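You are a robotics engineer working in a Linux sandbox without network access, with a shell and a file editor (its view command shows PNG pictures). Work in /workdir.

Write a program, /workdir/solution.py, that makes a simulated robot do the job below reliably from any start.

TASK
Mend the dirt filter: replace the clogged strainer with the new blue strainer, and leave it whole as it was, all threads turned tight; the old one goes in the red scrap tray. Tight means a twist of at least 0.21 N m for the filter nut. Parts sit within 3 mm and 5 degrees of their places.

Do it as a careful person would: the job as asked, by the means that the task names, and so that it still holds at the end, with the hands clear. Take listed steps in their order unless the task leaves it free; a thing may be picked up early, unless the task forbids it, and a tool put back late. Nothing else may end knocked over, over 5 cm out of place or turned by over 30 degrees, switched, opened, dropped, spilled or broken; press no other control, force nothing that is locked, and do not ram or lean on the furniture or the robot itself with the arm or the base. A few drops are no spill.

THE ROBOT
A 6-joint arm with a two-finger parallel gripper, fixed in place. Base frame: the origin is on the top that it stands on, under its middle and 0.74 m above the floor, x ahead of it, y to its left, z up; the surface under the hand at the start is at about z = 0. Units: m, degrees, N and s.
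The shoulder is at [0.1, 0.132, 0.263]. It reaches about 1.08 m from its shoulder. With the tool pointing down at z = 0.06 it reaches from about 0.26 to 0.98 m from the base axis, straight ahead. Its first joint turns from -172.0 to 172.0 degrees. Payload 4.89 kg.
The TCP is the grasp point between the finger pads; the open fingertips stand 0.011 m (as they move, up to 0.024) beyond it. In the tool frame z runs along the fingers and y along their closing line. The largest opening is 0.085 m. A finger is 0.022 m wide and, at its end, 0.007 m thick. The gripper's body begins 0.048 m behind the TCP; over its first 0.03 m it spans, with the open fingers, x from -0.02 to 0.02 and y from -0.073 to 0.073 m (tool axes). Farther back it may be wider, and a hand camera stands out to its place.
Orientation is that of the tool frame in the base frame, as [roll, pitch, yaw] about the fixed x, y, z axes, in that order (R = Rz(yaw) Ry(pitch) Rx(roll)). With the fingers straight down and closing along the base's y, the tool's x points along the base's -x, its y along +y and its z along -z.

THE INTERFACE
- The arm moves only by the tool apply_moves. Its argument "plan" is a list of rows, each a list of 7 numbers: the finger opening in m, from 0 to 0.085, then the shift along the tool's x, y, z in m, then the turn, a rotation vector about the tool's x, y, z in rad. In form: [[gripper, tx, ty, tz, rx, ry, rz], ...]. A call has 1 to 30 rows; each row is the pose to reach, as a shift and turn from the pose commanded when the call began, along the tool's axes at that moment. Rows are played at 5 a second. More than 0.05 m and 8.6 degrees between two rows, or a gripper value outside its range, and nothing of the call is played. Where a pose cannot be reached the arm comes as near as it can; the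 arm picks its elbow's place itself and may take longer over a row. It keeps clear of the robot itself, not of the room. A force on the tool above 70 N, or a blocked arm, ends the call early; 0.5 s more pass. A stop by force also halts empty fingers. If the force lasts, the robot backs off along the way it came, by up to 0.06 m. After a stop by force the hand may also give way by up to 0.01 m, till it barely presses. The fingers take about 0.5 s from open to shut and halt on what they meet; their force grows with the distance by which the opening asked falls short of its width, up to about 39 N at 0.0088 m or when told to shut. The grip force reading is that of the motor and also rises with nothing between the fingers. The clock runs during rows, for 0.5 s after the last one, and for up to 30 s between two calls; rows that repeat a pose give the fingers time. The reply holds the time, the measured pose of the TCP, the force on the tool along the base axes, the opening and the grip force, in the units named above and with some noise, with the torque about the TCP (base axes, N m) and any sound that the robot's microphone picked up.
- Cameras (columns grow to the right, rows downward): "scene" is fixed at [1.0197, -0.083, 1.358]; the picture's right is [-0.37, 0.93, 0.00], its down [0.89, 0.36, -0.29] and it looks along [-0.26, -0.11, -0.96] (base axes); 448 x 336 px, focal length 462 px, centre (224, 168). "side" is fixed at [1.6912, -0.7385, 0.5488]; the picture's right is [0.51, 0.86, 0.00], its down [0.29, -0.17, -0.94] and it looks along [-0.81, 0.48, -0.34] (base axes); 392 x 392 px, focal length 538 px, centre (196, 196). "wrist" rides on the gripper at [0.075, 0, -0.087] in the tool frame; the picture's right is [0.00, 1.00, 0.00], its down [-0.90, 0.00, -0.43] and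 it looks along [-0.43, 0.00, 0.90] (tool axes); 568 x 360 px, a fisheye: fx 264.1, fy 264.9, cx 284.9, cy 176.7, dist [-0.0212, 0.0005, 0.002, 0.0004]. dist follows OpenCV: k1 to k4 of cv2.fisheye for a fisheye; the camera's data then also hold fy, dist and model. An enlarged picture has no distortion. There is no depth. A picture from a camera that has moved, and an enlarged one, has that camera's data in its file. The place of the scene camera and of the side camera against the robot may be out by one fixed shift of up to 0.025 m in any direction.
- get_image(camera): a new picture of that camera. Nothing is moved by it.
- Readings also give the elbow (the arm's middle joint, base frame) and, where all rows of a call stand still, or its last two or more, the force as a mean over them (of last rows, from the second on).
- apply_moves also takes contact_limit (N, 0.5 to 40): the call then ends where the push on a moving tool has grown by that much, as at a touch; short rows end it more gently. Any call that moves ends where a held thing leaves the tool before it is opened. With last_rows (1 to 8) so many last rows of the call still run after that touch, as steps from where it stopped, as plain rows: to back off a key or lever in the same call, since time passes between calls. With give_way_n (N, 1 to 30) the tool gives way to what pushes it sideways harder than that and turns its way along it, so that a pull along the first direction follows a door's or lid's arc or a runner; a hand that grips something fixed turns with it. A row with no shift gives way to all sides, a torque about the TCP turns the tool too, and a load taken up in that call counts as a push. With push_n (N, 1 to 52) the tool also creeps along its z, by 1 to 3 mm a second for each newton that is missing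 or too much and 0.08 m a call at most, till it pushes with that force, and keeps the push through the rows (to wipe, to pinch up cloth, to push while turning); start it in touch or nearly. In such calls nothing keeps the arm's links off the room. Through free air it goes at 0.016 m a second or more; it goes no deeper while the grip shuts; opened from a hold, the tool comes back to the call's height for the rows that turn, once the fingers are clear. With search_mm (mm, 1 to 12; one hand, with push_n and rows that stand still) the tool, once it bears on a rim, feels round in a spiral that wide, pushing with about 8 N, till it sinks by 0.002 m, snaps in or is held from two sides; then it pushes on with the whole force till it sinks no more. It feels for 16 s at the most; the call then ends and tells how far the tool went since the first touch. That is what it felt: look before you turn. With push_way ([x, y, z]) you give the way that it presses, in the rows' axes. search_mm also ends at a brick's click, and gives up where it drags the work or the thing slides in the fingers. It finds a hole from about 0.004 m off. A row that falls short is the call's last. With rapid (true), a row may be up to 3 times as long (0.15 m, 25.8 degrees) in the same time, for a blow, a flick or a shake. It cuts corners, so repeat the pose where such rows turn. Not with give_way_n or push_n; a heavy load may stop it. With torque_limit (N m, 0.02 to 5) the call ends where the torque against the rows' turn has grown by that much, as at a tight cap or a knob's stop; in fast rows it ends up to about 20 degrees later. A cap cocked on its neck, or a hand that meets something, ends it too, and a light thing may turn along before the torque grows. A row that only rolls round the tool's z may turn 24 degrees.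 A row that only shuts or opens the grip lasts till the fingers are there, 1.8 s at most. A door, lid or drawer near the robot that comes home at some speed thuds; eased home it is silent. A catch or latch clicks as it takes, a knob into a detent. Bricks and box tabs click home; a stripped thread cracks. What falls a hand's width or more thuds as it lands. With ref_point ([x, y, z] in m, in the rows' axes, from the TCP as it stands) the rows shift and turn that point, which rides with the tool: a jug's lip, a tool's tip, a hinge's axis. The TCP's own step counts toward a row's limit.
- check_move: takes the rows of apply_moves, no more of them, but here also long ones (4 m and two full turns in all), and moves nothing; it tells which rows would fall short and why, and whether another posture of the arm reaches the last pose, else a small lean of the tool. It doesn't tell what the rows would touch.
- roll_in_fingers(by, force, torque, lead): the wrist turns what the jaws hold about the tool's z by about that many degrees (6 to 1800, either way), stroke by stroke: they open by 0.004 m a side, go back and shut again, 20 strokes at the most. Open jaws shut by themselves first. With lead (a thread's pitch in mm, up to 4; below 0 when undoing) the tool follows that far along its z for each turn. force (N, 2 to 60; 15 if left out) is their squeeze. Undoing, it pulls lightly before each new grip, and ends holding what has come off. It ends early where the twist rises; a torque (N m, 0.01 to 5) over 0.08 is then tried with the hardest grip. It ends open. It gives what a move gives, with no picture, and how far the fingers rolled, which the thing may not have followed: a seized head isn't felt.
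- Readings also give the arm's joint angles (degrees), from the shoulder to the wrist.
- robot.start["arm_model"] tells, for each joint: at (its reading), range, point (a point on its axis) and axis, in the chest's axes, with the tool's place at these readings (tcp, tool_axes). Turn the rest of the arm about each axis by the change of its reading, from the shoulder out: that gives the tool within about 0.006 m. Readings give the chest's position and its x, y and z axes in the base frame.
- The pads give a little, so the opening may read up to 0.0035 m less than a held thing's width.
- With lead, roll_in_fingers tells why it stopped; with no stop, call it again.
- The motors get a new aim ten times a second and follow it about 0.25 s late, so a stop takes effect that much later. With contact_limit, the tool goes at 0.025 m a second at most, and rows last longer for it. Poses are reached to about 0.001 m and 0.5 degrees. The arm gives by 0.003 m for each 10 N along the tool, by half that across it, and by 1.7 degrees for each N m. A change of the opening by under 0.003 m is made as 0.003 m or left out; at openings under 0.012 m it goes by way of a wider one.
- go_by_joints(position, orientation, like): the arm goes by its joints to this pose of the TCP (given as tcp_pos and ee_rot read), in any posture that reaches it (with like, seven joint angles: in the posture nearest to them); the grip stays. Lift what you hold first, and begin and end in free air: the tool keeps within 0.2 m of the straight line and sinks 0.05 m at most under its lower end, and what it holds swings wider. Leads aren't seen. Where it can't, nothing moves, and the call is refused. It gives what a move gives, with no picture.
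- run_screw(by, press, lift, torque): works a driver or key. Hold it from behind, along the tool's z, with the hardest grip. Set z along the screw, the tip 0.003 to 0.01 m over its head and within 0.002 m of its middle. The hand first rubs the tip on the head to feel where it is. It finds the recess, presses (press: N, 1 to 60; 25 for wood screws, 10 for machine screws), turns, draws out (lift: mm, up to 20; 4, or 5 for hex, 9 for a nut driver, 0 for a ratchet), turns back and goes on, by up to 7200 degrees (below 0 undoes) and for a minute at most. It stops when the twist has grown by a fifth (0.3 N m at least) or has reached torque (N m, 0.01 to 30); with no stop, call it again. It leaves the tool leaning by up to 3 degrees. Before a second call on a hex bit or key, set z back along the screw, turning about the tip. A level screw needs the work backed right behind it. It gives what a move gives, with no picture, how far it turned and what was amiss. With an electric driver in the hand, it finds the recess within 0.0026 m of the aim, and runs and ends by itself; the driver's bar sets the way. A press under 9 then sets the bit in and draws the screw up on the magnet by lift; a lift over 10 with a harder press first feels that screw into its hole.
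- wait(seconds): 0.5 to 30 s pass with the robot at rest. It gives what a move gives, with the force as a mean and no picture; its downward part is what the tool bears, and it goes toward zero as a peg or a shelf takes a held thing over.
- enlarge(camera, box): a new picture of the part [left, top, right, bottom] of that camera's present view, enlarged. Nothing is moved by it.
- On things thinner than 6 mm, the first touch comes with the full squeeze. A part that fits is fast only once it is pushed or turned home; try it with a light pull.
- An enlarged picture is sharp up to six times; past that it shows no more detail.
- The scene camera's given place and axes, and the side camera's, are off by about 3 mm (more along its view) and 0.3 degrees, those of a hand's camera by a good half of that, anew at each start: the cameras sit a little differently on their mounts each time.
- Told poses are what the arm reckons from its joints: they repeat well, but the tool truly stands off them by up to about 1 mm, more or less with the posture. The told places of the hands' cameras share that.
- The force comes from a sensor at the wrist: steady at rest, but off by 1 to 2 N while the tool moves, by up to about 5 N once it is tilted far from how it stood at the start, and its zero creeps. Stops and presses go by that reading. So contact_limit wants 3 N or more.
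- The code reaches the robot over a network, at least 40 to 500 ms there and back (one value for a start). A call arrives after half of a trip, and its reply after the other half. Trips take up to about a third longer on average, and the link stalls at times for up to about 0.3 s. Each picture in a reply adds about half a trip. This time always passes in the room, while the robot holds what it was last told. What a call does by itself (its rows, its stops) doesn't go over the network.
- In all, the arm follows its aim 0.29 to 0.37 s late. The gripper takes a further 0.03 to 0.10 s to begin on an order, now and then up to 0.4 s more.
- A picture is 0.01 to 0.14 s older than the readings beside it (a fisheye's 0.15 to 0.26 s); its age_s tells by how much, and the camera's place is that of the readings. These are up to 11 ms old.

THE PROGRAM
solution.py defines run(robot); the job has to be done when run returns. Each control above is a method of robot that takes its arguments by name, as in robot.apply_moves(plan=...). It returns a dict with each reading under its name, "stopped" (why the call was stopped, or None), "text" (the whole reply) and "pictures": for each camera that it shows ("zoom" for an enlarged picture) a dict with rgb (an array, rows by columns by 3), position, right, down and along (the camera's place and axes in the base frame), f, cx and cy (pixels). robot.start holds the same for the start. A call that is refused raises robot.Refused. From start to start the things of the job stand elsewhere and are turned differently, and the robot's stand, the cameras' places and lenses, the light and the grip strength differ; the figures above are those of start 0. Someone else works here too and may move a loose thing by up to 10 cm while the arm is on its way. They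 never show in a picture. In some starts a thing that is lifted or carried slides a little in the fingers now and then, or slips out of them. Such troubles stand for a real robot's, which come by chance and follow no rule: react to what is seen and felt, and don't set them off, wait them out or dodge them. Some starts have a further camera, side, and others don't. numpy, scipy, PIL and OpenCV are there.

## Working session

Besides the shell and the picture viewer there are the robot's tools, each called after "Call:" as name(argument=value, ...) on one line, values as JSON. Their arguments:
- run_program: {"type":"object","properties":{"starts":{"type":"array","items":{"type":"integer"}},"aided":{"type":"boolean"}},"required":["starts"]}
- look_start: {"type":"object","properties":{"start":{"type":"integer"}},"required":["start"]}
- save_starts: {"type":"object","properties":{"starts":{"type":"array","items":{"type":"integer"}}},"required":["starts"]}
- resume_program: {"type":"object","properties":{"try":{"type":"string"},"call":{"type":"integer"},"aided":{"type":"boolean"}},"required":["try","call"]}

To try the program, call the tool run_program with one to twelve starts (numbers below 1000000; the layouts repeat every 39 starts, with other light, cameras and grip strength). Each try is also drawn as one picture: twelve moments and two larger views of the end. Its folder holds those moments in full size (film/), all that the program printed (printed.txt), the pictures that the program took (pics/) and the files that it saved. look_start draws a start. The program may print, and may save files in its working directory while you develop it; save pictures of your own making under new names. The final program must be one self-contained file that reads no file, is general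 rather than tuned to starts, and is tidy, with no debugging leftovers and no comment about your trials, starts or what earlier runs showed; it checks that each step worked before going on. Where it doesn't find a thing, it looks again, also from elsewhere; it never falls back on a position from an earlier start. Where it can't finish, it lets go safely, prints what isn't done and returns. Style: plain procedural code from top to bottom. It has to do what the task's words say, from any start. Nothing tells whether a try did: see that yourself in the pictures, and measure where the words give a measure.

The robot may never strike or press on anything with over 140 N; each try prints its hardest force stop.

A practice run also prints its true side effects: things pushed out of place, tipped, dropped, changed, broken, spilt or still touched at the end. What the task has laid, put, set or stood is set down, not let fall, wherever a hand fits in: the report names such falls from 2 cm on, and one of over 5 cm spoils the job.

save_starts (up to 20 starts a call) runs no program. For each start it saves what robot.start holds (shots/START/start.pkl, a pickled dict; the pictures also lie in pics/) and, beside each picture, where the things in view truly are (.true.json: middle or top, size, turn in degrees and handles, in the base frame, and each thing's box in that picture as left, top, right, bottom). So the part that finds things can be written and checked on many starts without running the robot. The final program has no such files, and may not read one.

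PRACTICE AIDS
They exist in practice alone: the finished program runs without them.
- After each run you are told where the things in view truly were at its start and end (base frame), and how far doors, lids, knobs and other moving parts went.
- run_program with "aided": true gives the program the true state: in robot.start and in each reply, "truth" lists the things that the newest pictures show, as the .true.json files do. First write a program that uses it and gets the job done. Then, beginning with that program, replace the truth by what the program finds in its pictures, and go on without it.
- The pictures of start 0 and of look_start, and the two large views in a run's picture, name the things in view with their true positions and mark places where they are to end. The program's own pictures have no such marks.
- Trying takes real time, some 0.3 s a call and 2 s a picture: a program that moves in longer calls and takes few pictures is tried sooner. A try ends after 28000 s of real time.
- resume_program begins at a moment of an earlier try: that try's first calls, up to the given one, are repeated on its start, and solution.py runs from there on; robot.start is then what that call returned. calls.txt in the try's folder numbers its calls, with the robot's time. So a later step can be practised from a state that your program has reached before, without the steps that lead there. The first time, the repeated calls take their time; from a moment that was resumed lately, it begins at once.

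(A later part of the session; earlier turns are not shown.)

Call:
run_program(starts=[214,206,207,208,209,211,212,213,216,37,62,7], aided=true)

```text
start 214: the program ran to its end; ended at 837 s after 546 calls; force stops 3, the hardest at 99 N; side effects: none; picture: runs/041_start214/film.png
truly, at the start (base frame, m): filter head middle [0.611, -0.127, 0.066], turned 116.0 degrees; blue strainer middle [0.362, 0.027, 0.027], turned 148.0 degrees; filter bowl middle [0.611, -0.127, 0.08], turned 116.0 degrees; seal collar middle [0.611, -0.127, 0.118], turned 116.0 degrees; filter nut middle [0.611, -0.127, 0.131], turned 116.0 degrees; scrap top [0.806, -0.422, 0.004], turned 130.0 degrees; dirt filter leaflet middle [0.38, -0.351, 0.133], turned 142.0 degrees
truly, at the end (base frame, m): filter head middle [0.611, -0.127, 0.066], turned 116.0 degrees; blue strainer middle [0.362, 0.027, 0.027], turned 148.0 degrees; ring magnet middle [0.767, -0.172, 0.006], turned 174.0 degrees; filter bowl middle [0.761, -0.07, 0.034], turned 116.0 degrees; seal collar middle [0.547, -0.315, 0.005], turned 98.0 degrees; filter nut middle [0.647, 0.028, 0.008], turned 11.0 degrees; clogged strainer middle [0.495, -0.586, 0.018], turned -64.0 degrees; scrap top [0.806, -0.422, 0.004], turned 130.0 degrees; dirt filter leaflet middle [0.388, -0.339, 0.133], turned 145.0 degrees; red scrap tray middle [0.806, -0.422, 0.015], turned 130.0 degrees; long felt board middle [0.603, -0.428, -0.176], turned 130.0 degrees
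test: seal collar toppled near the leaflet; trying again
test: ring magnet toppled near the leaflet; trying again
test: clogged strainer toppled near the leaflet; trying again
the clogged strainer slipped out of the fingers; trying again
a move was stopped: stopped in row 4: the force on the tool passed its limit at 70 N (the readings are from after the stop); the commanded pose is now the measured one; trying again
a move was stopped: stopped in row 4: the force on the tool passed its limit at 99 N (the readings are from after the stop); the commanded pose is now the measured one; trying again
the hand met something on its way down to the clogged strainer; trying again
a move was stopped: stopped in row 7: the force on the tool passed its limit at 70 N (the readings are from after the stop); the commanded pose is now the measured one; trying again
the hand met something on its way down to the clogged strainer; trying again
the hand met something on its way down to the clogged strainer; trying again
Not done: scrapping the clogged strainer, and all that comes after it (a step kept failing).

start 206: the program ran to its end; ended at 623 s after 426 calls; force stops 0; side effects: none; picture: runs/041_start206/film.png
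truly, at the start (base frame, m): filter head middle [0.612, -0.099, 0.066], turned 158.0 degrees; blue strainer middle [0.357, 0.012, 0.027], turned 123.0 degrees; filter bowl middle [0.612, -0.099, 0.08], turned 158.0 degrees; seal collar middle [0.612, -0.099, 0.118], turned 158.0 degrees; filter nut middle [0.612, -0.099, 0.131], turned 158.0 degrees; scrap top [0.866, -0.394, 0.004], turned 136.0 degrees; spares tray middle [0.357, 0.012, 0.007], turned 123.0 degrees
truly, at the end (base frame, m): filter head middle [0.612, -0.099, 0.066], turned 158.0 degrees; blue strainer middle [0.612, -0.1, 0.069], turned 124.0 degrees; filter bowl middle [0.612, -0.099, 0.08], turned 157.0 degrees; seal collar middle [0.611, -0.1, 0.118], turned 158.0 degrees; filter nut middle [0.612, -0.099, 0.131], turned -171.0 degrees; clogged strainer middle [0.864, -0.394, 0.027], turned 100.0 degrees; scrap top [0.867, -0.394, 0.004], turned 136.0 degrees; dirt filter leaflet middle [0.356, -0.301, 0.133], turned 132.0 degrees
test: seal collar toppled near the leaflet; trying again
test: ring magnet toppled near the leaflet; trying again
test: clogged strainer toppled near the leaflet; trying again
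Done: the blue strainer is in, the nut is tight and the clogged strainer is in the scrap tray.

start 207: the program ran to its end; ended at 988 s after 584 calls; force stops 1, the hardest at 70 N; side effects: none; picture: runs/041_start207/film.png
truly, at the start (base frame, m): filter head middle [0.267, -0.464, 0.066], turned 127.0 degrees; blue strainer middle [0.067, -0.327, 0.027], turned 123.0 degrees; filter bowl middle [0.267, -0.464, 0.08], turned 127.0 degrees; seal collar middle [0.267, -0.464, 0.118], turned 127.0 degrees; filter nut middle [0.267, -0.464, 0.131], turned 127.0 degrees; scrap top [0.525, -0.74, 0.004], turned 132.0 degrees
truly, at the end (base frame, m): filter head middle [0.266, -0.464, 0.066], turned 127.0 degrees; blue strainer middle [0.267, -0.465, 0.069], turned 122.0 degrees; filter bowl middle [0.267, -0.464, 0.08], turned 127.0 degrees; seal collar middle [0.266, -0.464, 0.118], turned -73.0 degrees; filter nut middle [0.266, -0.464, 0.131], turned 180.0 degrees; clogged strainer middle [0.526, -0.742, 0.027], turned 78.0 degrees; scrap top [0.526, -0.741, 0.004], turned 132.0 degrees; dirt filter leaflet middle [-0.028, -0.543, 0.133], turned 143.0 degrees; spares tray middle [0.063, -0.323, 0.007], turned 123.0 degrees
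test: seal collar toppled near the leaflet; trying again
test: ring magnet toppled near the leaflet; trying again
test: clogged strainer toppled near the leaflet; trying again
Done: the blue strainer is in, the nut is tight and the clogged strainer is in the scrap tray.

start 208: the program ran to its end; ended at 690 s after 461 calls; force stops 0; side effects: none; picture: runs/041_start208/film.png
truly, at the start (base frame, m): filter head middle [0.566, -0.166, 0.066], turned 141.0 degrees; blue strainer middle [0.379, 0.017, 0.027], turned 156.0 degrees; filter bowl middle [0.566, -0.166, 0.08], turned 141.0 degrees; seal collar middle [0.566, -0.166, 0.118], turned 141.0 degrees; filter nut middle [0.566, -0.166, 0.131], turned 141.0 degrees; scrap top [0.818, -0.404, 0.004], turned 132.0 degrees; dirt filter leaflet middle [0.391, -0.351, 0.133], turned 139.0 degrees
truly, at the end (base frame, m): filter head middle [0.566, -0.166, 0.066], turned 141.0 degrees; blue strainer middle [0.567, -0.166, 0.069], turned 155.0 degrees; filter bowl middle [0.567, -0.167, 0.08], turned 24.0 degrees; seal collar middle [0.567, -0.166, 0.118], turned 141.0 degrees; filter nut middle [0.566, -0.166, 0.131], turned -103.0 degrees; clogged strainer middle [0.818, -0.403, 0.027], turned 79.0 degrees; scrap top [0.819, -0.405, 0.004], turned 132.0 degrees; dirt filter leaflet middle [0.391, -0.351, 0.133], turned 139.0 degrees; spares tray middle [0.379, 0.017, 0.007], turned 156.0 degrees
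test: nut toppled near the leaflet; trying again
test: bowl toppled near the leaflet; trying again
test: clogged strainer toppled near the leaflet; trying again
Done: the blue strainer is in, the nut is tight and the clogged strainer is in the scrap tray.

start 209: the program ran to its end; ended at 692 s after 468 calls; force stops 0; side effects: none; picture: runs/041_start209/film.png
truly, at the start (base frame, m): filter head middle [0.581, -0.053, 0.066], turned 113.0 degrees; blue strainer middle [0.359, 0.039, 0.027], turned 154.0 degrees; filter bowl middle [0.581, -0.053, 0.08], turned 113.0 degrees; seal collar middle [0.581, -0.053, 0.118], turned 113.0 degrees; filter nut middle [0.581, -0.053, 0.131], turned 113.0 degrees; scrap top [0.847, -0.372, 0.004], turned 135.0 degrees; dirt filter leaflet middle [0.377, -0.316, 0.133], turned 124.0 degrees; spares tray middle [0.359, 0.039, 0.007], turned 154.0 degrees
truly, at the end (base frame, m): filter head middle [0.581, -0.053, 0.066], turned 113.0 degrees; blue strainer middle [0.581, -0.052, 0.069], turned 155.0 degrees; filter bowl middle [0.581, -0.053, 0.08], turned 113.0 degrees; seal collar middle [0.581, -0.053, 0.118], turned 65.0 degrees; filter nut middle [0.581, -0.053, 0.131], turned 151.0 degrees; clogged strainer middle [0.846, -0.371, 0.027], turned -84.0 degrees; scrap top [0.847, -0.372, 0.004], turned 135.0 degrees; dirt filter leaflet middle [0.375, -0.316, 0.133], turned 124.0 degrees; spares tray middle [0.358, 0.039, 0.007], turned 154.0 degrees
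the seal collar slipped out of the fingers; trying again
test: ring magnet toppled near the leaflet; trying again
test: clogged strainer toppled near the leaflet; trying again
Done: the blue strainer is in, the nut is tight and the clogged strainer is in the scrap tray.

start 211: the program ran to its end; ended at 946 s after 659 calls; force stops 0; side effects: none; picture: runs/041_start211/film.png
truly, at the start (base frame, m): filter head middle [0.363, -0.474, 0.066], turned 91.0 degrees; blue strainer middle [0.259, -0.233, 0.027], turned 80.0 degrees; filter bowl middle [0.363, -0.474, 0.08], turned 91.0 degrees; seal collar middle [0.363, -0.474, 0.118], turned 91.0 degrees; filter nut middle [0.363, -0.474, 0.131], turned 91.0 degrees; scrap top [0.293, -0.853, 0.004], turned 88.0 degrees; spares tray middle [0.259, -0.233, 0.007], turned 80.0 degrees; dirt filter leaflet middle [0.001, -0.516, 0.133], turned 100.0 degrees
truly, at the end (base frame, m): 
test: nut toppled near the leaflet; trying again
test: bowl toppled near the leaflet; trying again
test: clogged strainer toppled near the leaflet; trying again
the clogged strainer slipped out of the fingers; trying again
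Done: the blue strainer is in, the nut is tight and the clogged strainer is in the scrap tray.

start 212: the program ran to its end; ended at 656 s after 459 calls; force stops 0; side effects: none; picture: runs/041_start212/film.png
truly, at the start (base frame, m): filter head middle [0.572, -0.052, 0.066], turned 122.0 degrees; blue strainer middle [0.339, 0.057, 0.027], turned 127.0 degrees; filter bowl middle [0.572, -0.052, 0.08], turned 122.0 degrees; seal collar middle [0.572, -0.052, 0.118], turned 122.0 degrees; filter nut middle [0.572, -0.052, 0.131], turned 122.0 degrees; scrap top [0.818, -0.379, 0.004], turned 132.0 degrees; dirt filter leaflet middle [0.29, -0.215, 0.133], turned 120.0 degrees
truly, at the end (base frame, m): filter head middle [0.572, -0.052, 0.066], turned 122.0 degrees; blue strainer middle [0.572, -0.052, 0.069], turned 129.0 degrees; filter bowl middle [0.572, -0.052, 0.08], turned 111.0 degrees; seal collar middle [0.572, -0.052, 0.118], turned 120.0 degrees; filter nut middle [0.572, -0.052, 0.131], turned -171.0 degrees; clogged strainer middle [0.817, -0.377, 0.027], turned -26.0 degrees; scrap top [0.818, -0.379, 0.004], turned 132.0 degrees; dirt filter leaflet middle [0.29, -0.215, 0.133], turned 120.0 degrees; spares tray middle [0.339, 0.056, 0.007], turned 127.0 degrees
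test: nut toppled near the leaflet; trying again
test: bowl toppled near the leaflet; trying again
test: clogged strainer toppled near the leaflet; trying again
Done: the blue strainer is in, the nut is tight and the clogged strainer is in the scrap tray.

start 213: the program ran to its end; ended at 915 s after 504 calls; force stops 0; side effects: none; picture: runs/041_start213/film.png
truly, at the start (base frame, m): filter head middle [0.445, -0.218, 0.066], turned 161.0 degrees; blue strainer middle [0.193, -0.231, 0.027], turned 166.0 degrees; filter bowl middle [0.445, -0.218, 0.08], turned 161.0 degrees; seal collar middle [0.445, -0.218, 0.118], turned 161.0 degrees; filter nut middle [0.445, -0.218, 0.131], turned 161.0 degrees; scrap top [0.838, -0.233, 0.004], turned 174.0 degrees
truly, at the end (base frame, m): filter head middle [0.445, -0.218, 0.066], turned 161.0 degrees; blue strainer middle [0.446, -0.219, 0.069], turned 167.0 degrees; filter bowl middle [0.446, -0.218, 0.08], turned 164.0 degrees; seal collar middle [0.446, -0.218, 0.118], turned 176.0 degrees; filter nut middle [0.445, -0.218, 0.131], turned -83.0 degrees; clogged strainer middle [0.838, -0.233, 0.027], turned 137.0 degrees; scrap top [0.838, -0.233, 0.004], turned 174.0 degrees; dirt filter leaflet middle [0.323, -0.494, 0.133], turned -176.0 degrees; spares tray middle [0.193, -0.231, 0.007], turned 166.0 degrees
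test: nut toppled near the leaflet; trying again
test: bowl toppled near the leaflet; trying again
test: clogged strainer toppled near the leaflet; trying again
the fingers did not close on the seal collar; trying again
Done: the blue strainer is in, the nut is tight and the clogged strainer is in the scrap tray.

start 216: the program ran to its end; ended at 786 s after 557 calls; force stops 0; side effects: none; picture: runs/041_start216/film.png
truly, at the start (base frame, m): filter head middle [0.673, -0.075, 0.066], turned 121.0 degrees; blue strainer middle [0.42, 0.021, 0.027], turned 164.0 degrees; filter bowl middle [0.673, -0.075, 0.08], turned 121.0 degrees; seal collar middle [0.673, -0.075, 0.118], turned 121.0 degrees; filter nut middle [0.673, -0.075, 0.131], turned 121.0 degrees; scrap top [0.896, -0.377, 0.004], turned 135.0 degrees; spares tray middle [0.42, 0.021, 0.007], turned 164.0 degrees
truly, at the end (base frame, m): filter head middle [0.673, -0.075, 0.066], turned 121.0 degrees; blue strainer middle [0.673, -0.075, 0.069], turned 163.0 degrees; filter bowl middle [0.673, -0.075, 0.08], turned -2.0 degrees; seal collar middle [0.673, -0.074, 0.118], turned 121.0 degrees; filter nut middle [0.673, -0.075, 0.131], turned -132.0 degrees; clogged strainer middle [0.889, -0.373, 0.027], turned -149.0 degrees; scrap top [0.896, -0.378, 0.004], turned 135.0 degrees; spares tray middle [0.42, 0.021, 0.007], turned 164.0 degrees
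test: nut toppled near the leaflet; trying again
test: bowl toppled near the leaflet; trying again
test: clogged strainer toppled near the leaflet; trying again
Done: the blue strainer is in, the nut is tight and the clogged strainer is in the scrap tray.

start 37: the program ran to its end; ended at 696 s after 477 calls; force stops 0; side effects: none; picture: runs/041_start37/film.png
truly, at the start (base frame, m): filter head middle [0.437, -0.028, 0.066], turned 157.0 degrees; blue strainer middle [0.283, 0.088, 0.027], turned 142.0 degrees; filter bowl middle [0.437, -0.028, 0.08], turned 157.0 degrees; seal collar middle [0.437, -0.028, 0.118], turned 157.0 degrees; filter nut middle [0.437, -0.028, 0.131], turned 157.0 degrees; scrap top [0.775, -0.27, 0.004], turned 140.0 degrees; dirt filter leaflet middle [0.314, -0.252, 0.133], turned 133.0 degrees; red scrap tray middle [0.775, -0.27, 0.015], turned 140.0 degrees
truly, at the end (base frame, m): filter head middle [0.436, -0.028, 0.066], turned 157.0 degrees; blue strainer middle [0.436, -0.028, 0.069], turned 143.0 degrees; filter bowl middle [0.436, -0.028, 0.08], turned 154.0 degrees; seal collar middle [0.437, -0.028, 0.118], turned 154.0 degrees; filter nut middle [0.436, -0.028, 0.131], turned -96.0 degrees; clogged strainer middle [0.773, -0.269, 0.027], turned 102.0 degrees; scrap top [0.775, -0.27, 0.004], turned 140.0 degrees; dirt filter leaflet middle [0.314, -0.252, 0.133], turned 133.0 degrees; spares tray middle [0.283, 0.088, 0.007], turned 142.0 degrees
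test: nut toppled near the leaflet; trying again
test: bowl toppled near the leaflet; trying again
test: clogged strainer toppled near the leaflet; trying again
Done: the blue strainer is in, the nut is tight and the clogged strainer is in the scrap tray.

start 62: the program ran to its end; ended at 708 s after 496 calls; force stops 0; side effects: none; picture: runs/041_start62/film.png
truly, at the start (base frame, m): filter head middle [0.504, -0.027, 0.066], turned 136.0 degrees; blue strainer middle [0.332, 0.067, 0.027], turned 148.0 degrees; filter bowl middle [0.504, -0.027, 0.08], turned 136.0 degrees; seal collar middle [0.504, -0.027, 0.118], turned 136.0 degrees; filter nut middle [0.504, -0.027, 0.131], turned 136.0 degrees; scrap top [0.842, -0.275, 0.004], turned 142.0 degrees; spares tray middle [0.332, 0.067, 0.007], turned 148.0 degrees
truly, at the end (base frame, m): filter head middle [0.504, -0.027, 0.066], turned 136.0 degrees; blue strainer middle [0.505, -0.027, 0.069], turned 148.0 degrees; filter bowl middle [0.504, -0.026, 0.08], turned 133.0 degrees; seal collar middle [0.504, -0.027, 0.118], turned 137.0 degrees; filter nut middle [0.504, -0.027, 0.131], turned -104.0 degrees; clogged strainer middle [0.841, -0.275, 0.027], turned -1.0 degrees; scrap top [0.842, -0.275, 0.004], turned 142.0 degrees; dirt filter leaflet middle [0.385, -0.278, 0.133], turned 137.0 degrees; spares tray middle [0.332, 0.067, 0.007], turned 148.0 degrees
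test: nut toppled near the leaflet; trying again
test: bowl toppled near the leaflet; trying again
test: clogged strainer toppled near the leaflet; trying again
Done: the blue strainer is in, the nut is tight and the clogged strainer is in the scrap tray.

start 7: the program ran to its end; ended at 662 s after 451 calls; force stops 0; side effects: none; picture: runs/041_start7/film.png
truly, at the start (base frame, m): filter head middle [0.002, 0.544, 0.066], turned -116.0 degrees; blue strainer middle [-0.064, 0.334, 0.027], turned -115.0 degrees; filter bowl middle [0.002, 0.544, 0.08], turned -116.0 degrees; seal collar middle [0.002, 0.544, 0.118], turned -116.0 degrees; filter nut middle [0.002, 0.544, 0.131], turned -116.0 degrees; scrap top [0.275, 0.864, 0.004], turned -128.0 degrees; dirt filter leaflet middle [0.226, 0.379, 0.133], turned -128.0 degrees
truly, at the end (base frame, m): filter head middle [0.002, 0.544, 0.066], turned -116.0 degrees; blue strainer middle [0.001, 0.543, 0.069], turned -109.0 degrees; filter bowl middle [0.002, 0.544, 0.08], turned -116.0 degrees; seal collar middle [0.002, 0.544, 0.118], turned -21.0 degrees; filter nut middle [0.002, 0.544, 0.131], turned -66.0 degrees; clogged strainer middle [0.274, 0.862, 0.027], turned 159.0 degrees; scrap top [0.275, 0.864, 0.004], turned -128.0 degrees; dirt filter leaflet middle [0.226, 0.379, 0.133], turned -128.0 degrees; spares tray middle [-0.064, 0.334, 0.007], turned -115.0 degrees
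test: seal collar toppled near the leaflet; trying again
test: ring magnet toppled near the leaflet; trying again
the ring magnet slipped out of the fingers; trying again
test: clogged strainer toppled near the leaflet; trying again
Done: the blue strainer is in, the nut is tight and the clogged strainer is in the scrap tray.
```

```bash
cd /workdir; cat dev/brief.py | head -40; grep -n "slipped\|passed its limit" runs/041_start214/log.txt runs/041_start207/log.txt | cut -c1-260; for s in 214 206 209 211; do echo $s; grep -n -o "#[0-9]* \|('dirt filter leaflet', [^)]*)" runs/041_start$s/log.txt | grep -B1 leaflet | tr '\n' ' '; echo; done
```

```text
import sys,re
L=open(sys.argv[1]+'/log.txt').read().split('\n'); t=0; none=0; out=[]
lo,hi=(float(sys.argv[2]),float(sys.argv[3])) if len(sys.argv)>2 else (0,1e9)
for i,l in enumerate(L):
    m=re.search(r' t=([\d.]+)',l)
    if m: t=float(m.group(1))
    if not lo<=t<=hi: continue
    if l.startswith('> see_body'): none+=1
    if re.match(r'(< see_body|< search|PRINT|> search|> set_right|! (grip|turn|carry)|< see_in_place|< spot_up)',l):
        l=re.sub(r'array|namespace|np.float64|\s\s+',' ',l); l=re.sub(r'(\d\.\d{3})\d+',r'\1',l)
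        print(f'{i} t={t:.0f} [{none}]',l[:170]); none=0
runs/041_start214/log.txt:410:! turn_over_spot: Mishap the clogged strainer slipped out of the fingers
runs/041_start214/log.txt:411:! set_right: Mishap the clogged strainer slipped out of the fingers
runs/041_start214/log.txt:412:! locate: Mishap the clogged strainer slipped out of the fingers
runs/041_start214/log.txt:413:PRINT the clogged strainer slipped out of the fingers; trying again
runs/041_start214/log.txt:460:  #328 t=496.5 n=4 p=[0.503, -0.5834, 0.259] r=[179.3, -55.3, -153.8] j7=-63.1 F=[-1.1, -0.5, 0.3] Tz=0.04 g=0.0585 ff=0.0 ['stops so far: 1, the hardest at 70 N', 'stopped in row 4: the force on the tool passed its limit at 70 N 
runs/041_start214/log.txt:461:! grip_body: Mishap a move was stopped: stopped in row 4: the force on the tool passed its limit at 70 N (the readings are from after the stop); the commanded pose is now the measured one
runs/041_start214/log.txt:462:! set_right: Mishap a move was stopped: stopped in row 4: the force on the tool passed its limit at 70 N (the readings are from after the stop); the commanded pose is now the measured one
runs/041_start214/log.txt:463:! locate: Mishap a move was stopped: stopped in row 4: the force on the tool passed its limit at 70 N (the readings are from after the stop); the commanded pose is now the measured one
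runs/041_start214/log.txt:464:PRINT a move was stopped: stopped in row 4: the force on the tool passed its limit at 70 N (the readings are from after the stop); the commanded pose is now the measured one; trying again
runs/041_start214/log.txt:469:  #330 t=498.0 n=8 p=[0.4996, -0.5873, 0.2464] r=[177.2, -37.3, -161.2] j7=-65.8 F=[-1.0, -0.9, -0.2] Tz=0.02 g=0.0605 ff=0.2 ['stops so far: 2, the hardest at 99 N', 'stopped in row 4: the force on the tool passed its limit at 99
runs/041_start214/log.txt:470:! see_in_place: Mishap a move was stopped: stopped in row 4: the force on the tool passed its limit at 99 N (the readings are from after the stop); the commanded pose is now the measured one
runs/041_start214/log.txt:471:! locate: Mishap a move was stopped: stopped in row 4: the force on the tool passed its limit at 99 N (the readings are from after the stop); the commanded pose is now the measured one
runs/041_start214/log.txt:472:PRINT a move was stopped: stopped in row 4: the force on the tool passed its limit at 99 N (the readings are from after the stop); the commanded pose is now the measured one; trying again
runs/041_start214/log.txt:599:  #432 t=650.7 n=7 p=[0.5021, -0.5834, 0.2328] r=[179.8, -46.7, -154.3] j7=-69.4 F=[-0.8, -0.1, 0.2] Tz=0.08 g=0.0585 ff=0.0 ['stops so far: 4, the hardest at 99 N', 'stopped in row 7: the force on the tool passed its limit at 70 
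runs/041_start214/log.txt:600:! grip_body: Mishap a move was stopped: stopped in row 7: the force on the tool passed its limit at 70 N (the readings are from after the stop); the commanded pose is now the measured one
runs/041_start214/log.txt:601:! set_right: Mishap a move was stopped: stopped in row 7: the force on the tool passed its limit at 70 N (the readings are from after the stop); the commanded pose is now the measured one
runs/041_start214/log.txt:602:! locate: Mishap a move was stopped: stopped in row 7: the force on the tool passed its limit at 70 N (the readings are from after the stop); the commanded pose is now the measured one
runs/041_start214/log.txt:603:PRINT a move was stopped: stopped in row 7: the force on the tool passed its limit at 70 N (the readings are from after the stop); the commanded pose is now the measured one; trying again
runs/041_start207/log.txt:461:  #336 t=566.0 n=30 p=[0.1183, -0.4323, 0.0533] r=[-178.5, -54.5, 179.5] j7=-65.8 F=[-2.0, 2.2, 2.1] Tz=0.09 g=0.0355 ff=20.5 ['stops so far: 1, the hardest at 70 N', 'stopped in row 30: the force on the tool passed its limit at 7
214
5:#5  5:('dirt filter leaflet', [0.38, -0.351, 0.133], 0) -- 478:#334  478:('dirt filter leaflet', [0.384, -0.345, 0.133], 0) -- 540:#381  540:('dirt filter leaflet', [0.387, -0.341, 0.133], 0) -- 609:#436  609:('dirt filter leaflet', [0.388, -0.339, 0.133], 0) 
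206
3:#3  3:('dirt filter leaflet', [0.365, -0.295, 0.133], 0) -- 171:#126  171:('dirt filter leaflet', [0.356, -0.301, 0.133], 0) 
209
4:#4  4:('dirt filter leaflet', [0.377, -0.316, 0.133], 0) -- 200:#154  200:('dirt filter leaflet', [0.375, -0.316, 0.133], 0) 
211
13:#11  13:('dirt filter leaflet', [0.001, -0.516, 0.133], 0) 
```

View /workdir/runs/041_start214/film.png

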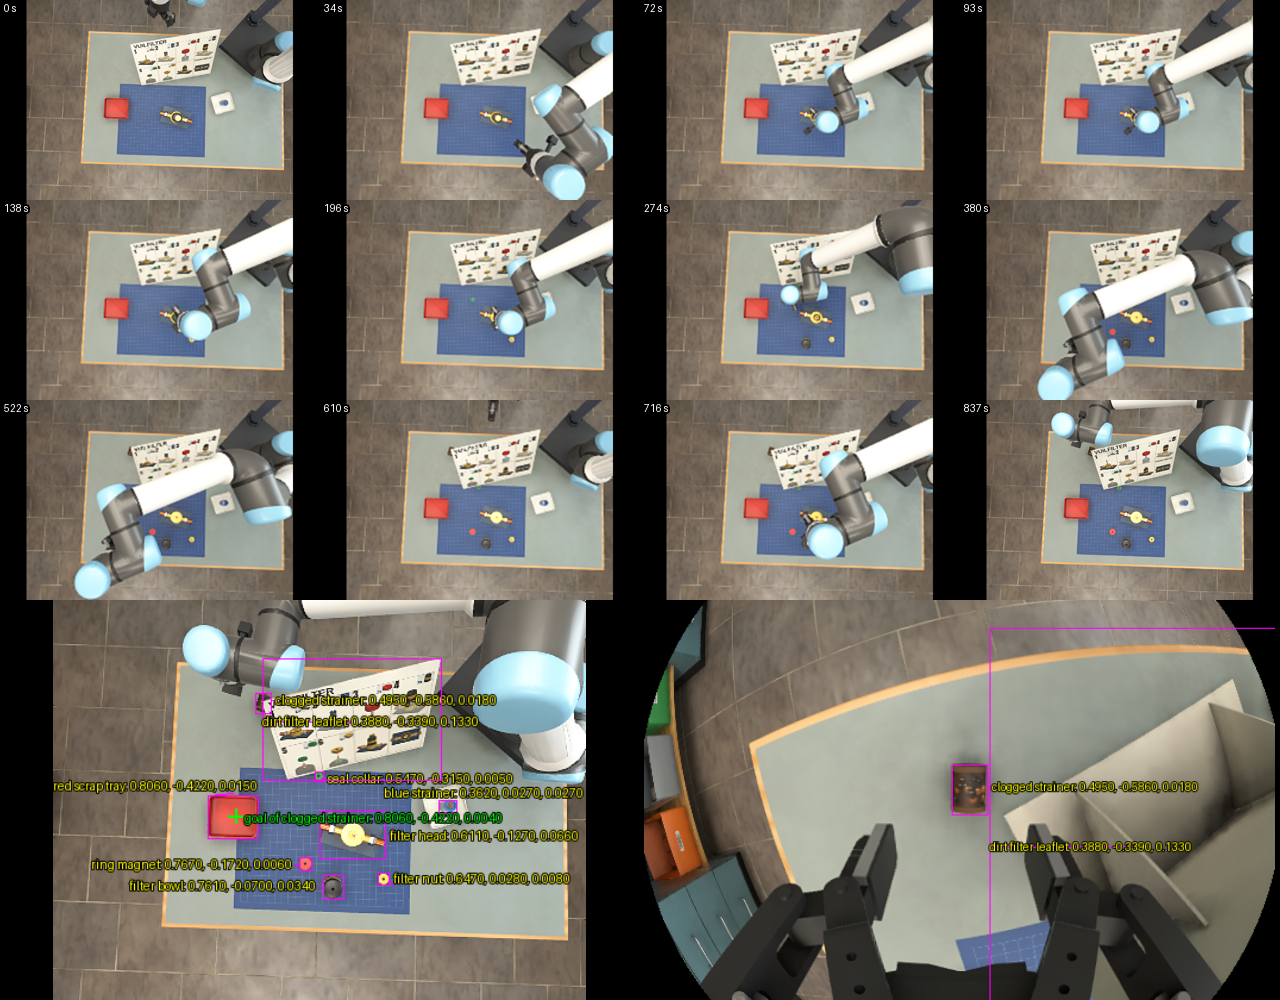

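```bash
cd /workdir && sed -n 436,470p runs/041_start207/log.txt | cut -c1-250; echo; grep -n "leaflet'" runs/041_start206/log.txt | cut -c1-60; sed -n 156,171p runs/041_start206/log.txt | cut -c1-170; echo; python dev/brief.py runs/041_start211 | grep -v see_ | cut -c1-150; for n in 'blue strainer' 'filter nut' 'clogged strainer' 'seal collar' 'filter bowl'; do grep -o "('$n', [^)]*)" runs/041_start211/log.txt | tail -1; done
```

```text
< see_in_place [ 0.5617 -0.4906 -0.0003] 
< locate [ 0.5617 -0.4906 -0.0003] 
> find_scrap_tray []
> hint ['scrap tray']
< hint [ 0.527  -0.7735  0.015 ] 
  #322 t=535.7 n=7 p=[0.5627, -0.4896, 0.36] r=[-179.9, 0.0, 120.0] j7=4.8 F=[-0.6, -1.2, -1.5] Tz=-0.01 g=0.0588 ff=0.0 
  #323 t=538.0 n=6 p=[0.4895, -0.7121, 0.3606] r=[-179.7, 0.1, 124.2] j7=-12.3 F=[-0.8, -0.5, -1.1] Tz=-0.02 g=0.0847 ff=0.1 
  #325 get_image {'camera': 'wrist'} 
< find_scrap_tray [ 0.5255 -0.7397  0.004 ] 
> locate ['clogged strainer']
> see_in_place ['clogged strainer']
  #326 t=542.6 n=9 p=[0.2679, -0.4632, 0.3611] r=[179.9, 0.0, 120.0] j7=-21.2 F=[-0.5, -0.5, -0.6] Tz=-0.02 g=0.0588 ff=0.1 
  #327 t=544.6 n=5 p=[0.2673, -0.4633, 0.1754] r=[179.9, -0.2, 120.0] j7=-21.2 F=[-1.4, -0.1, 0.5] Tz=0.01 g=0.0588 ff=0.1 
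  #329 enlarge {'camera': 'wrist', 'box': [243, 125, 323, 205]} 
    ring (array([ 0.2674, -0.4638,  0.0921]), array([-0., -0.]), 1.0)
< see_in_place [ 0.2674 -0.4638  0.0461] 
< locate [ 0.2674 -0.4638  0.0461] 
> pick_up ['clogged strainer', array([ 0.2674, -0.4638,  0.0461])]
  #330 t=547.8 n=2 p=[0.2676, -0.4639, 0.1225] r=[179.9, -0.2, 120.0] j7=-21.2 F=[-0.3, -0.6, -0.2] Tz=0.0 g=0.0588 ff=0.0 
  #331 t=550.0 n=6 p=[0.2674, -0.464, 0.0943] r=[179.9, -0.2, 120.0] j7=-21.2 F=[-0.6, -1.3, 0.4] Tz=-0.01 g=0.0588 ff=0.1 
  #332 t=552.1 n=1 p=[0.2674, -0.464, 0.0944] r=[179.9, -0.2, 120.0] j7=-21.2 F=[-0.64, -1.22, 0.12] Tz=-0.01 g=0.0355 ff=20.2 
> carry [array([ 0.1183, -0.4318])]
  #333 t=554.0 n=4 p=[0.2667, -0.4637, 0.1923] r=[179.9, -0.2, 120.0] j7=-21.3 F=[0.8, -0.2, -1.2] Tz=-0.02 g=0.0355 ff=19.8 
  #334 t=556.1 n=6 p=[0.1186, -0.4315, 0.192] r=[179.9, -0.1, 120.1] j7=-40.3 F=[0.0, -0.7, -1.3] Tz=-0.02 g=0.0355 ff=20.2 
  #335 t=559.2 n=10 p=[0.1187, -0.4318, 0.1922] r=[-179.4, -55.2, 179.6] j7=-64.4 F=[-1.2, -1.5, 2.2] Tz=-0.18 g=0.0355 ff=20.6 
  #336 t=566.0 n=30 p=[0.1183, -0.4323, 0.0533] r=[-178.5, -54.5, 179.5] j7=-65.8 F=[-2.0, 2.2, 2.1] Tz=0.09 g=0.0355 ff=20.5 ['stops so far: 1, the hardest at 70 N', 'stopped in row 30: the force on the tool passed its limit at 70 N (the readings ar
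  #337 t=567.6 n=1 p=[0.1186, -0.4322, 0.0531] r=[-179.0, -54.5, -180.0] j7=-65.9 F=[-0.44, -0.86, 1.88] Tz=-0.09 g=0.0799 ff=0.1 ['stops so far: 1, the hardest at 70 N']
PRINT test: clogged strainer toppled near the leaflet; trying again
> back_off []
  #338 t=569.8 n=6 p=[0.1188, -0.4335, 0.2093] r=[-179.1, -54.4, 180.0] j7=-66.1 F=[-1.0, -0.3, 1.3] Tz=-0.03 g=0.0799 ff=0.0 ['stops so far: 1, the hardest at 70 N']
> locate ['clogged strainer']
> see_in_place ['clogged strainer']
  #339 t=572.2 n=7 p=[0.1187, -0.4336, 0.2093] r=[179.9, 0.1, -179.4] j7=-100.7 F=[-0.1, -0.4, 0.3] Tz=-0.04 g=0.0799 ff=0.2 ['stops so far: 1, the hardest at 70 N']
  #340 t=574.3 n=5 p=[0.1185, -0.4335, 0.2091] r=[-179.9, -0.2, 70.6] j7=9.3 F=[0.3, -1.0, 0.0] Tz=-0.02 g=0.0799 ff=0.0 ['stops so far: 1, the hardest at 70 N']
  #341 t=576.5 n=6 p=[0.2676, -0.4644, 0.2088] r=[179.9, -0.2, 119.9] j7=-21.1 F=[-0.9, -1.1, 0.1] Tz=-0.02 g=0.0588 ff=0.0 ['stops so far: 1, the hardest at 70 N']

3:  #3 get_image {'camera': 'wrist'} [('filter head', [0.612
171:  #126 get_image {'camera': 'wrist'} [('dirt filter leaf
< check_grasp True {'top': array([-0.0009,  0.0002,  0.0175]), 'axis': array([ 0.0024, -0.0014, -1.    ])}
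  #116 t=178.3 n=5 p=[0.7434, -0.0073, 0.0368] r=[-179.8, -0.2, 170.8] j7=-2.6 F=[-0.1, 0.2, 0.7] Tz=-0.01 g=0.0244 ff=17.5 
  #117 t=180.0 n=5 p=[0.7435, -0.0074, 0.0258] r=[-179.8, -0.1, 170.8] j7=-2.7 F=[0.0, 0.0, 1.5] Tz=0.02 g=0.0244 ff=17.7 ["stopped in row 5: the force on the tool change
  #118 t=181.1 n=1 p=[0.7434, -0.0073, 0.0257] r=[-179.8, -0.2, 170.8] j7=-2.7 F=[-0.22, 0.05, 0.77] Tz=0.02 g=0.0403 ff=0.1 
> locate ['seal collar']
> see_in_place ['seal collar']
  #119 check every row is in reach
  #120 t=183.0 n=2 p=[0.7439, -0.0077, 0.1053] r=[179.7, 0.0, 170.8] j7=-2.8 F=[-0.3, -0.1, -0.4] Tz=0.0 g=0.0497 ff=0.1 
  #122 enlarge {'camera': 'wrist', 'box': [244, 117, 325, 198]} [('seal collar', [0.744, -0.007, 0.005], 0)]
    ring (array([ 0.7437, -0.0077,  0.0095]), array([0., 0.]), 1.0)
< see_in_place [ 0.7437 -0.0077  0.0005] 
< locate [ 0.7437 -0.0077  0.0005] 
> free_spot []
  #123 t=185.6 n=3 p=[0.7437, -0.0076, 0.1896] r=[179.7, 0.0, 170.8] j7=-2.8 F=[-0.5, 0.0, -0.4] Tz=0.0 g=0.0497 ff=0.0 
  #124 t=187.3 n=5 p=[0.6604, -0.1082, 0.2997] r=[179.9, 0.2, 170.8] j7=-13.8 F=[0.4, 0.1, -0.4] Tz=0.0 g=0.0853 ff=0.1 
  #126 get_image {'camera': 'wrist'} [('dirt filter leaflet', [0.356, -0.301, 0.133], 0)]

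8 t=4 [0] < spot_upright [ 0.364 -0.476 0.121] 
78 t=124 [0] PRINT test: nut toppled near the leaflet; trying again
89 t=132 [0] > search ['nut']
96 t=136 [0] < spot_upright [ 0.207 -0.653 -0.008] 
97 t=136 [0] < search  (middle= ([ 0.207, -0.653 , -0.000]), axis= ([0., 0., 1.])) 
197 t=212 [0] PRINT test: bowl toppled near the leaflet; trying again
208 t=220 [0] > search ['bowl']
231 t=247 [0] < search  (middle= ([ 0.183, -0.667, 0.027]), axis= ([0.933 , 0.358, 0.028]), quality=0.764) 
239 t=255 [0] > set_right ['bowl',  ([ 0.291, -0.618, 0. ])]
343 t=348 [0] PRINT test: clogged strainer toppled near the leaflet; trying again
352 t=353 [0] > search ['clogged strainer']
375 t=379 [0] < search  (middle= ([ 0.275, -0.455 , 0.017 ]), axis= ([ 0.986, -0.161, -0.015]), quality=0.867) 
383 t=385 [0] > set_right ['clogged strainer',  ([ 0.225, -0.555, 0. ])]
417 t=419 [0] > search ['clogged strainer']
440 t=445 [0] < search  (middle= ([ 0.215, -0.559, 0.017]), axis= ([ 0.372, -0.927, -0.005]), quality=0.872) 
443 t=445 [0] > set_right ['clogged strainer',  ([ 0.215, -0.559, 0. ])]
471 t=473 [0] > search ['clogged strainer']
494 t=500 [0] < search  (middle= ([ 0.219, -0.558, 0.017]), axis= ([-0.353, 0.935, -0.016]), quality=0.887) 
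502 t=507 [0] > set_right ['clogged strainer',  ([ 0.204, -0.666, 0. ])]
534 t=538 [0] > search ['clogged strainer']
557 t=567 [0] < search  (middle= ([ 0.195, -0.668, 0.017]), axis= ([ 0.292, -0.956, 0.006]), quality=0.885) 
560 t=567 [0] > set_right ['clogged strainer',  ([ 0.195, -0.668, 0. ])]
602 t=611 [0] ! carry: Mishap the clogged strainer slipped out of the fingers
604 t=611 [0] PRINT the clogged strainer slipped out of the fingers; trying again
613 t=613 [0] > search ['clogged strainer']
636 t=641 [0] < search  (middle= ([ 0.168, -0.683, 0.017]), axis= ([0.988, 0.144, 0.046]), quality=0.912) 
644 t=650 [0] > set_right ['clogged strainer',  ([ 0.225, -0.555, 0. ])]
713 t=712 [0] > search ['blue strainer']
722 t=719 [0] < spot_upright [ 0.259 -0.233 0.004] 
723 t=719 [0] < search  (middle= ([ 0.259, -0.233, 0.027]), axis= ([0., 0., 1.])) 
940 t=946 [0] PRINT Done: the blue strainer is in, the nut is tight and the clogged strainer is in the scrap tray.
('blue strainer', [0.363, -0.474, 0.069], 0)
('filter nut', [0.363, -0.474, 0.131], 0)
('clogged strainer', [0.293, -0.854, 0.167], 180)
('seal collar', [0.363, -0.474, 0.118], 0)
('filter bowl', [0.363, -0.475, 0.08], 0)
```

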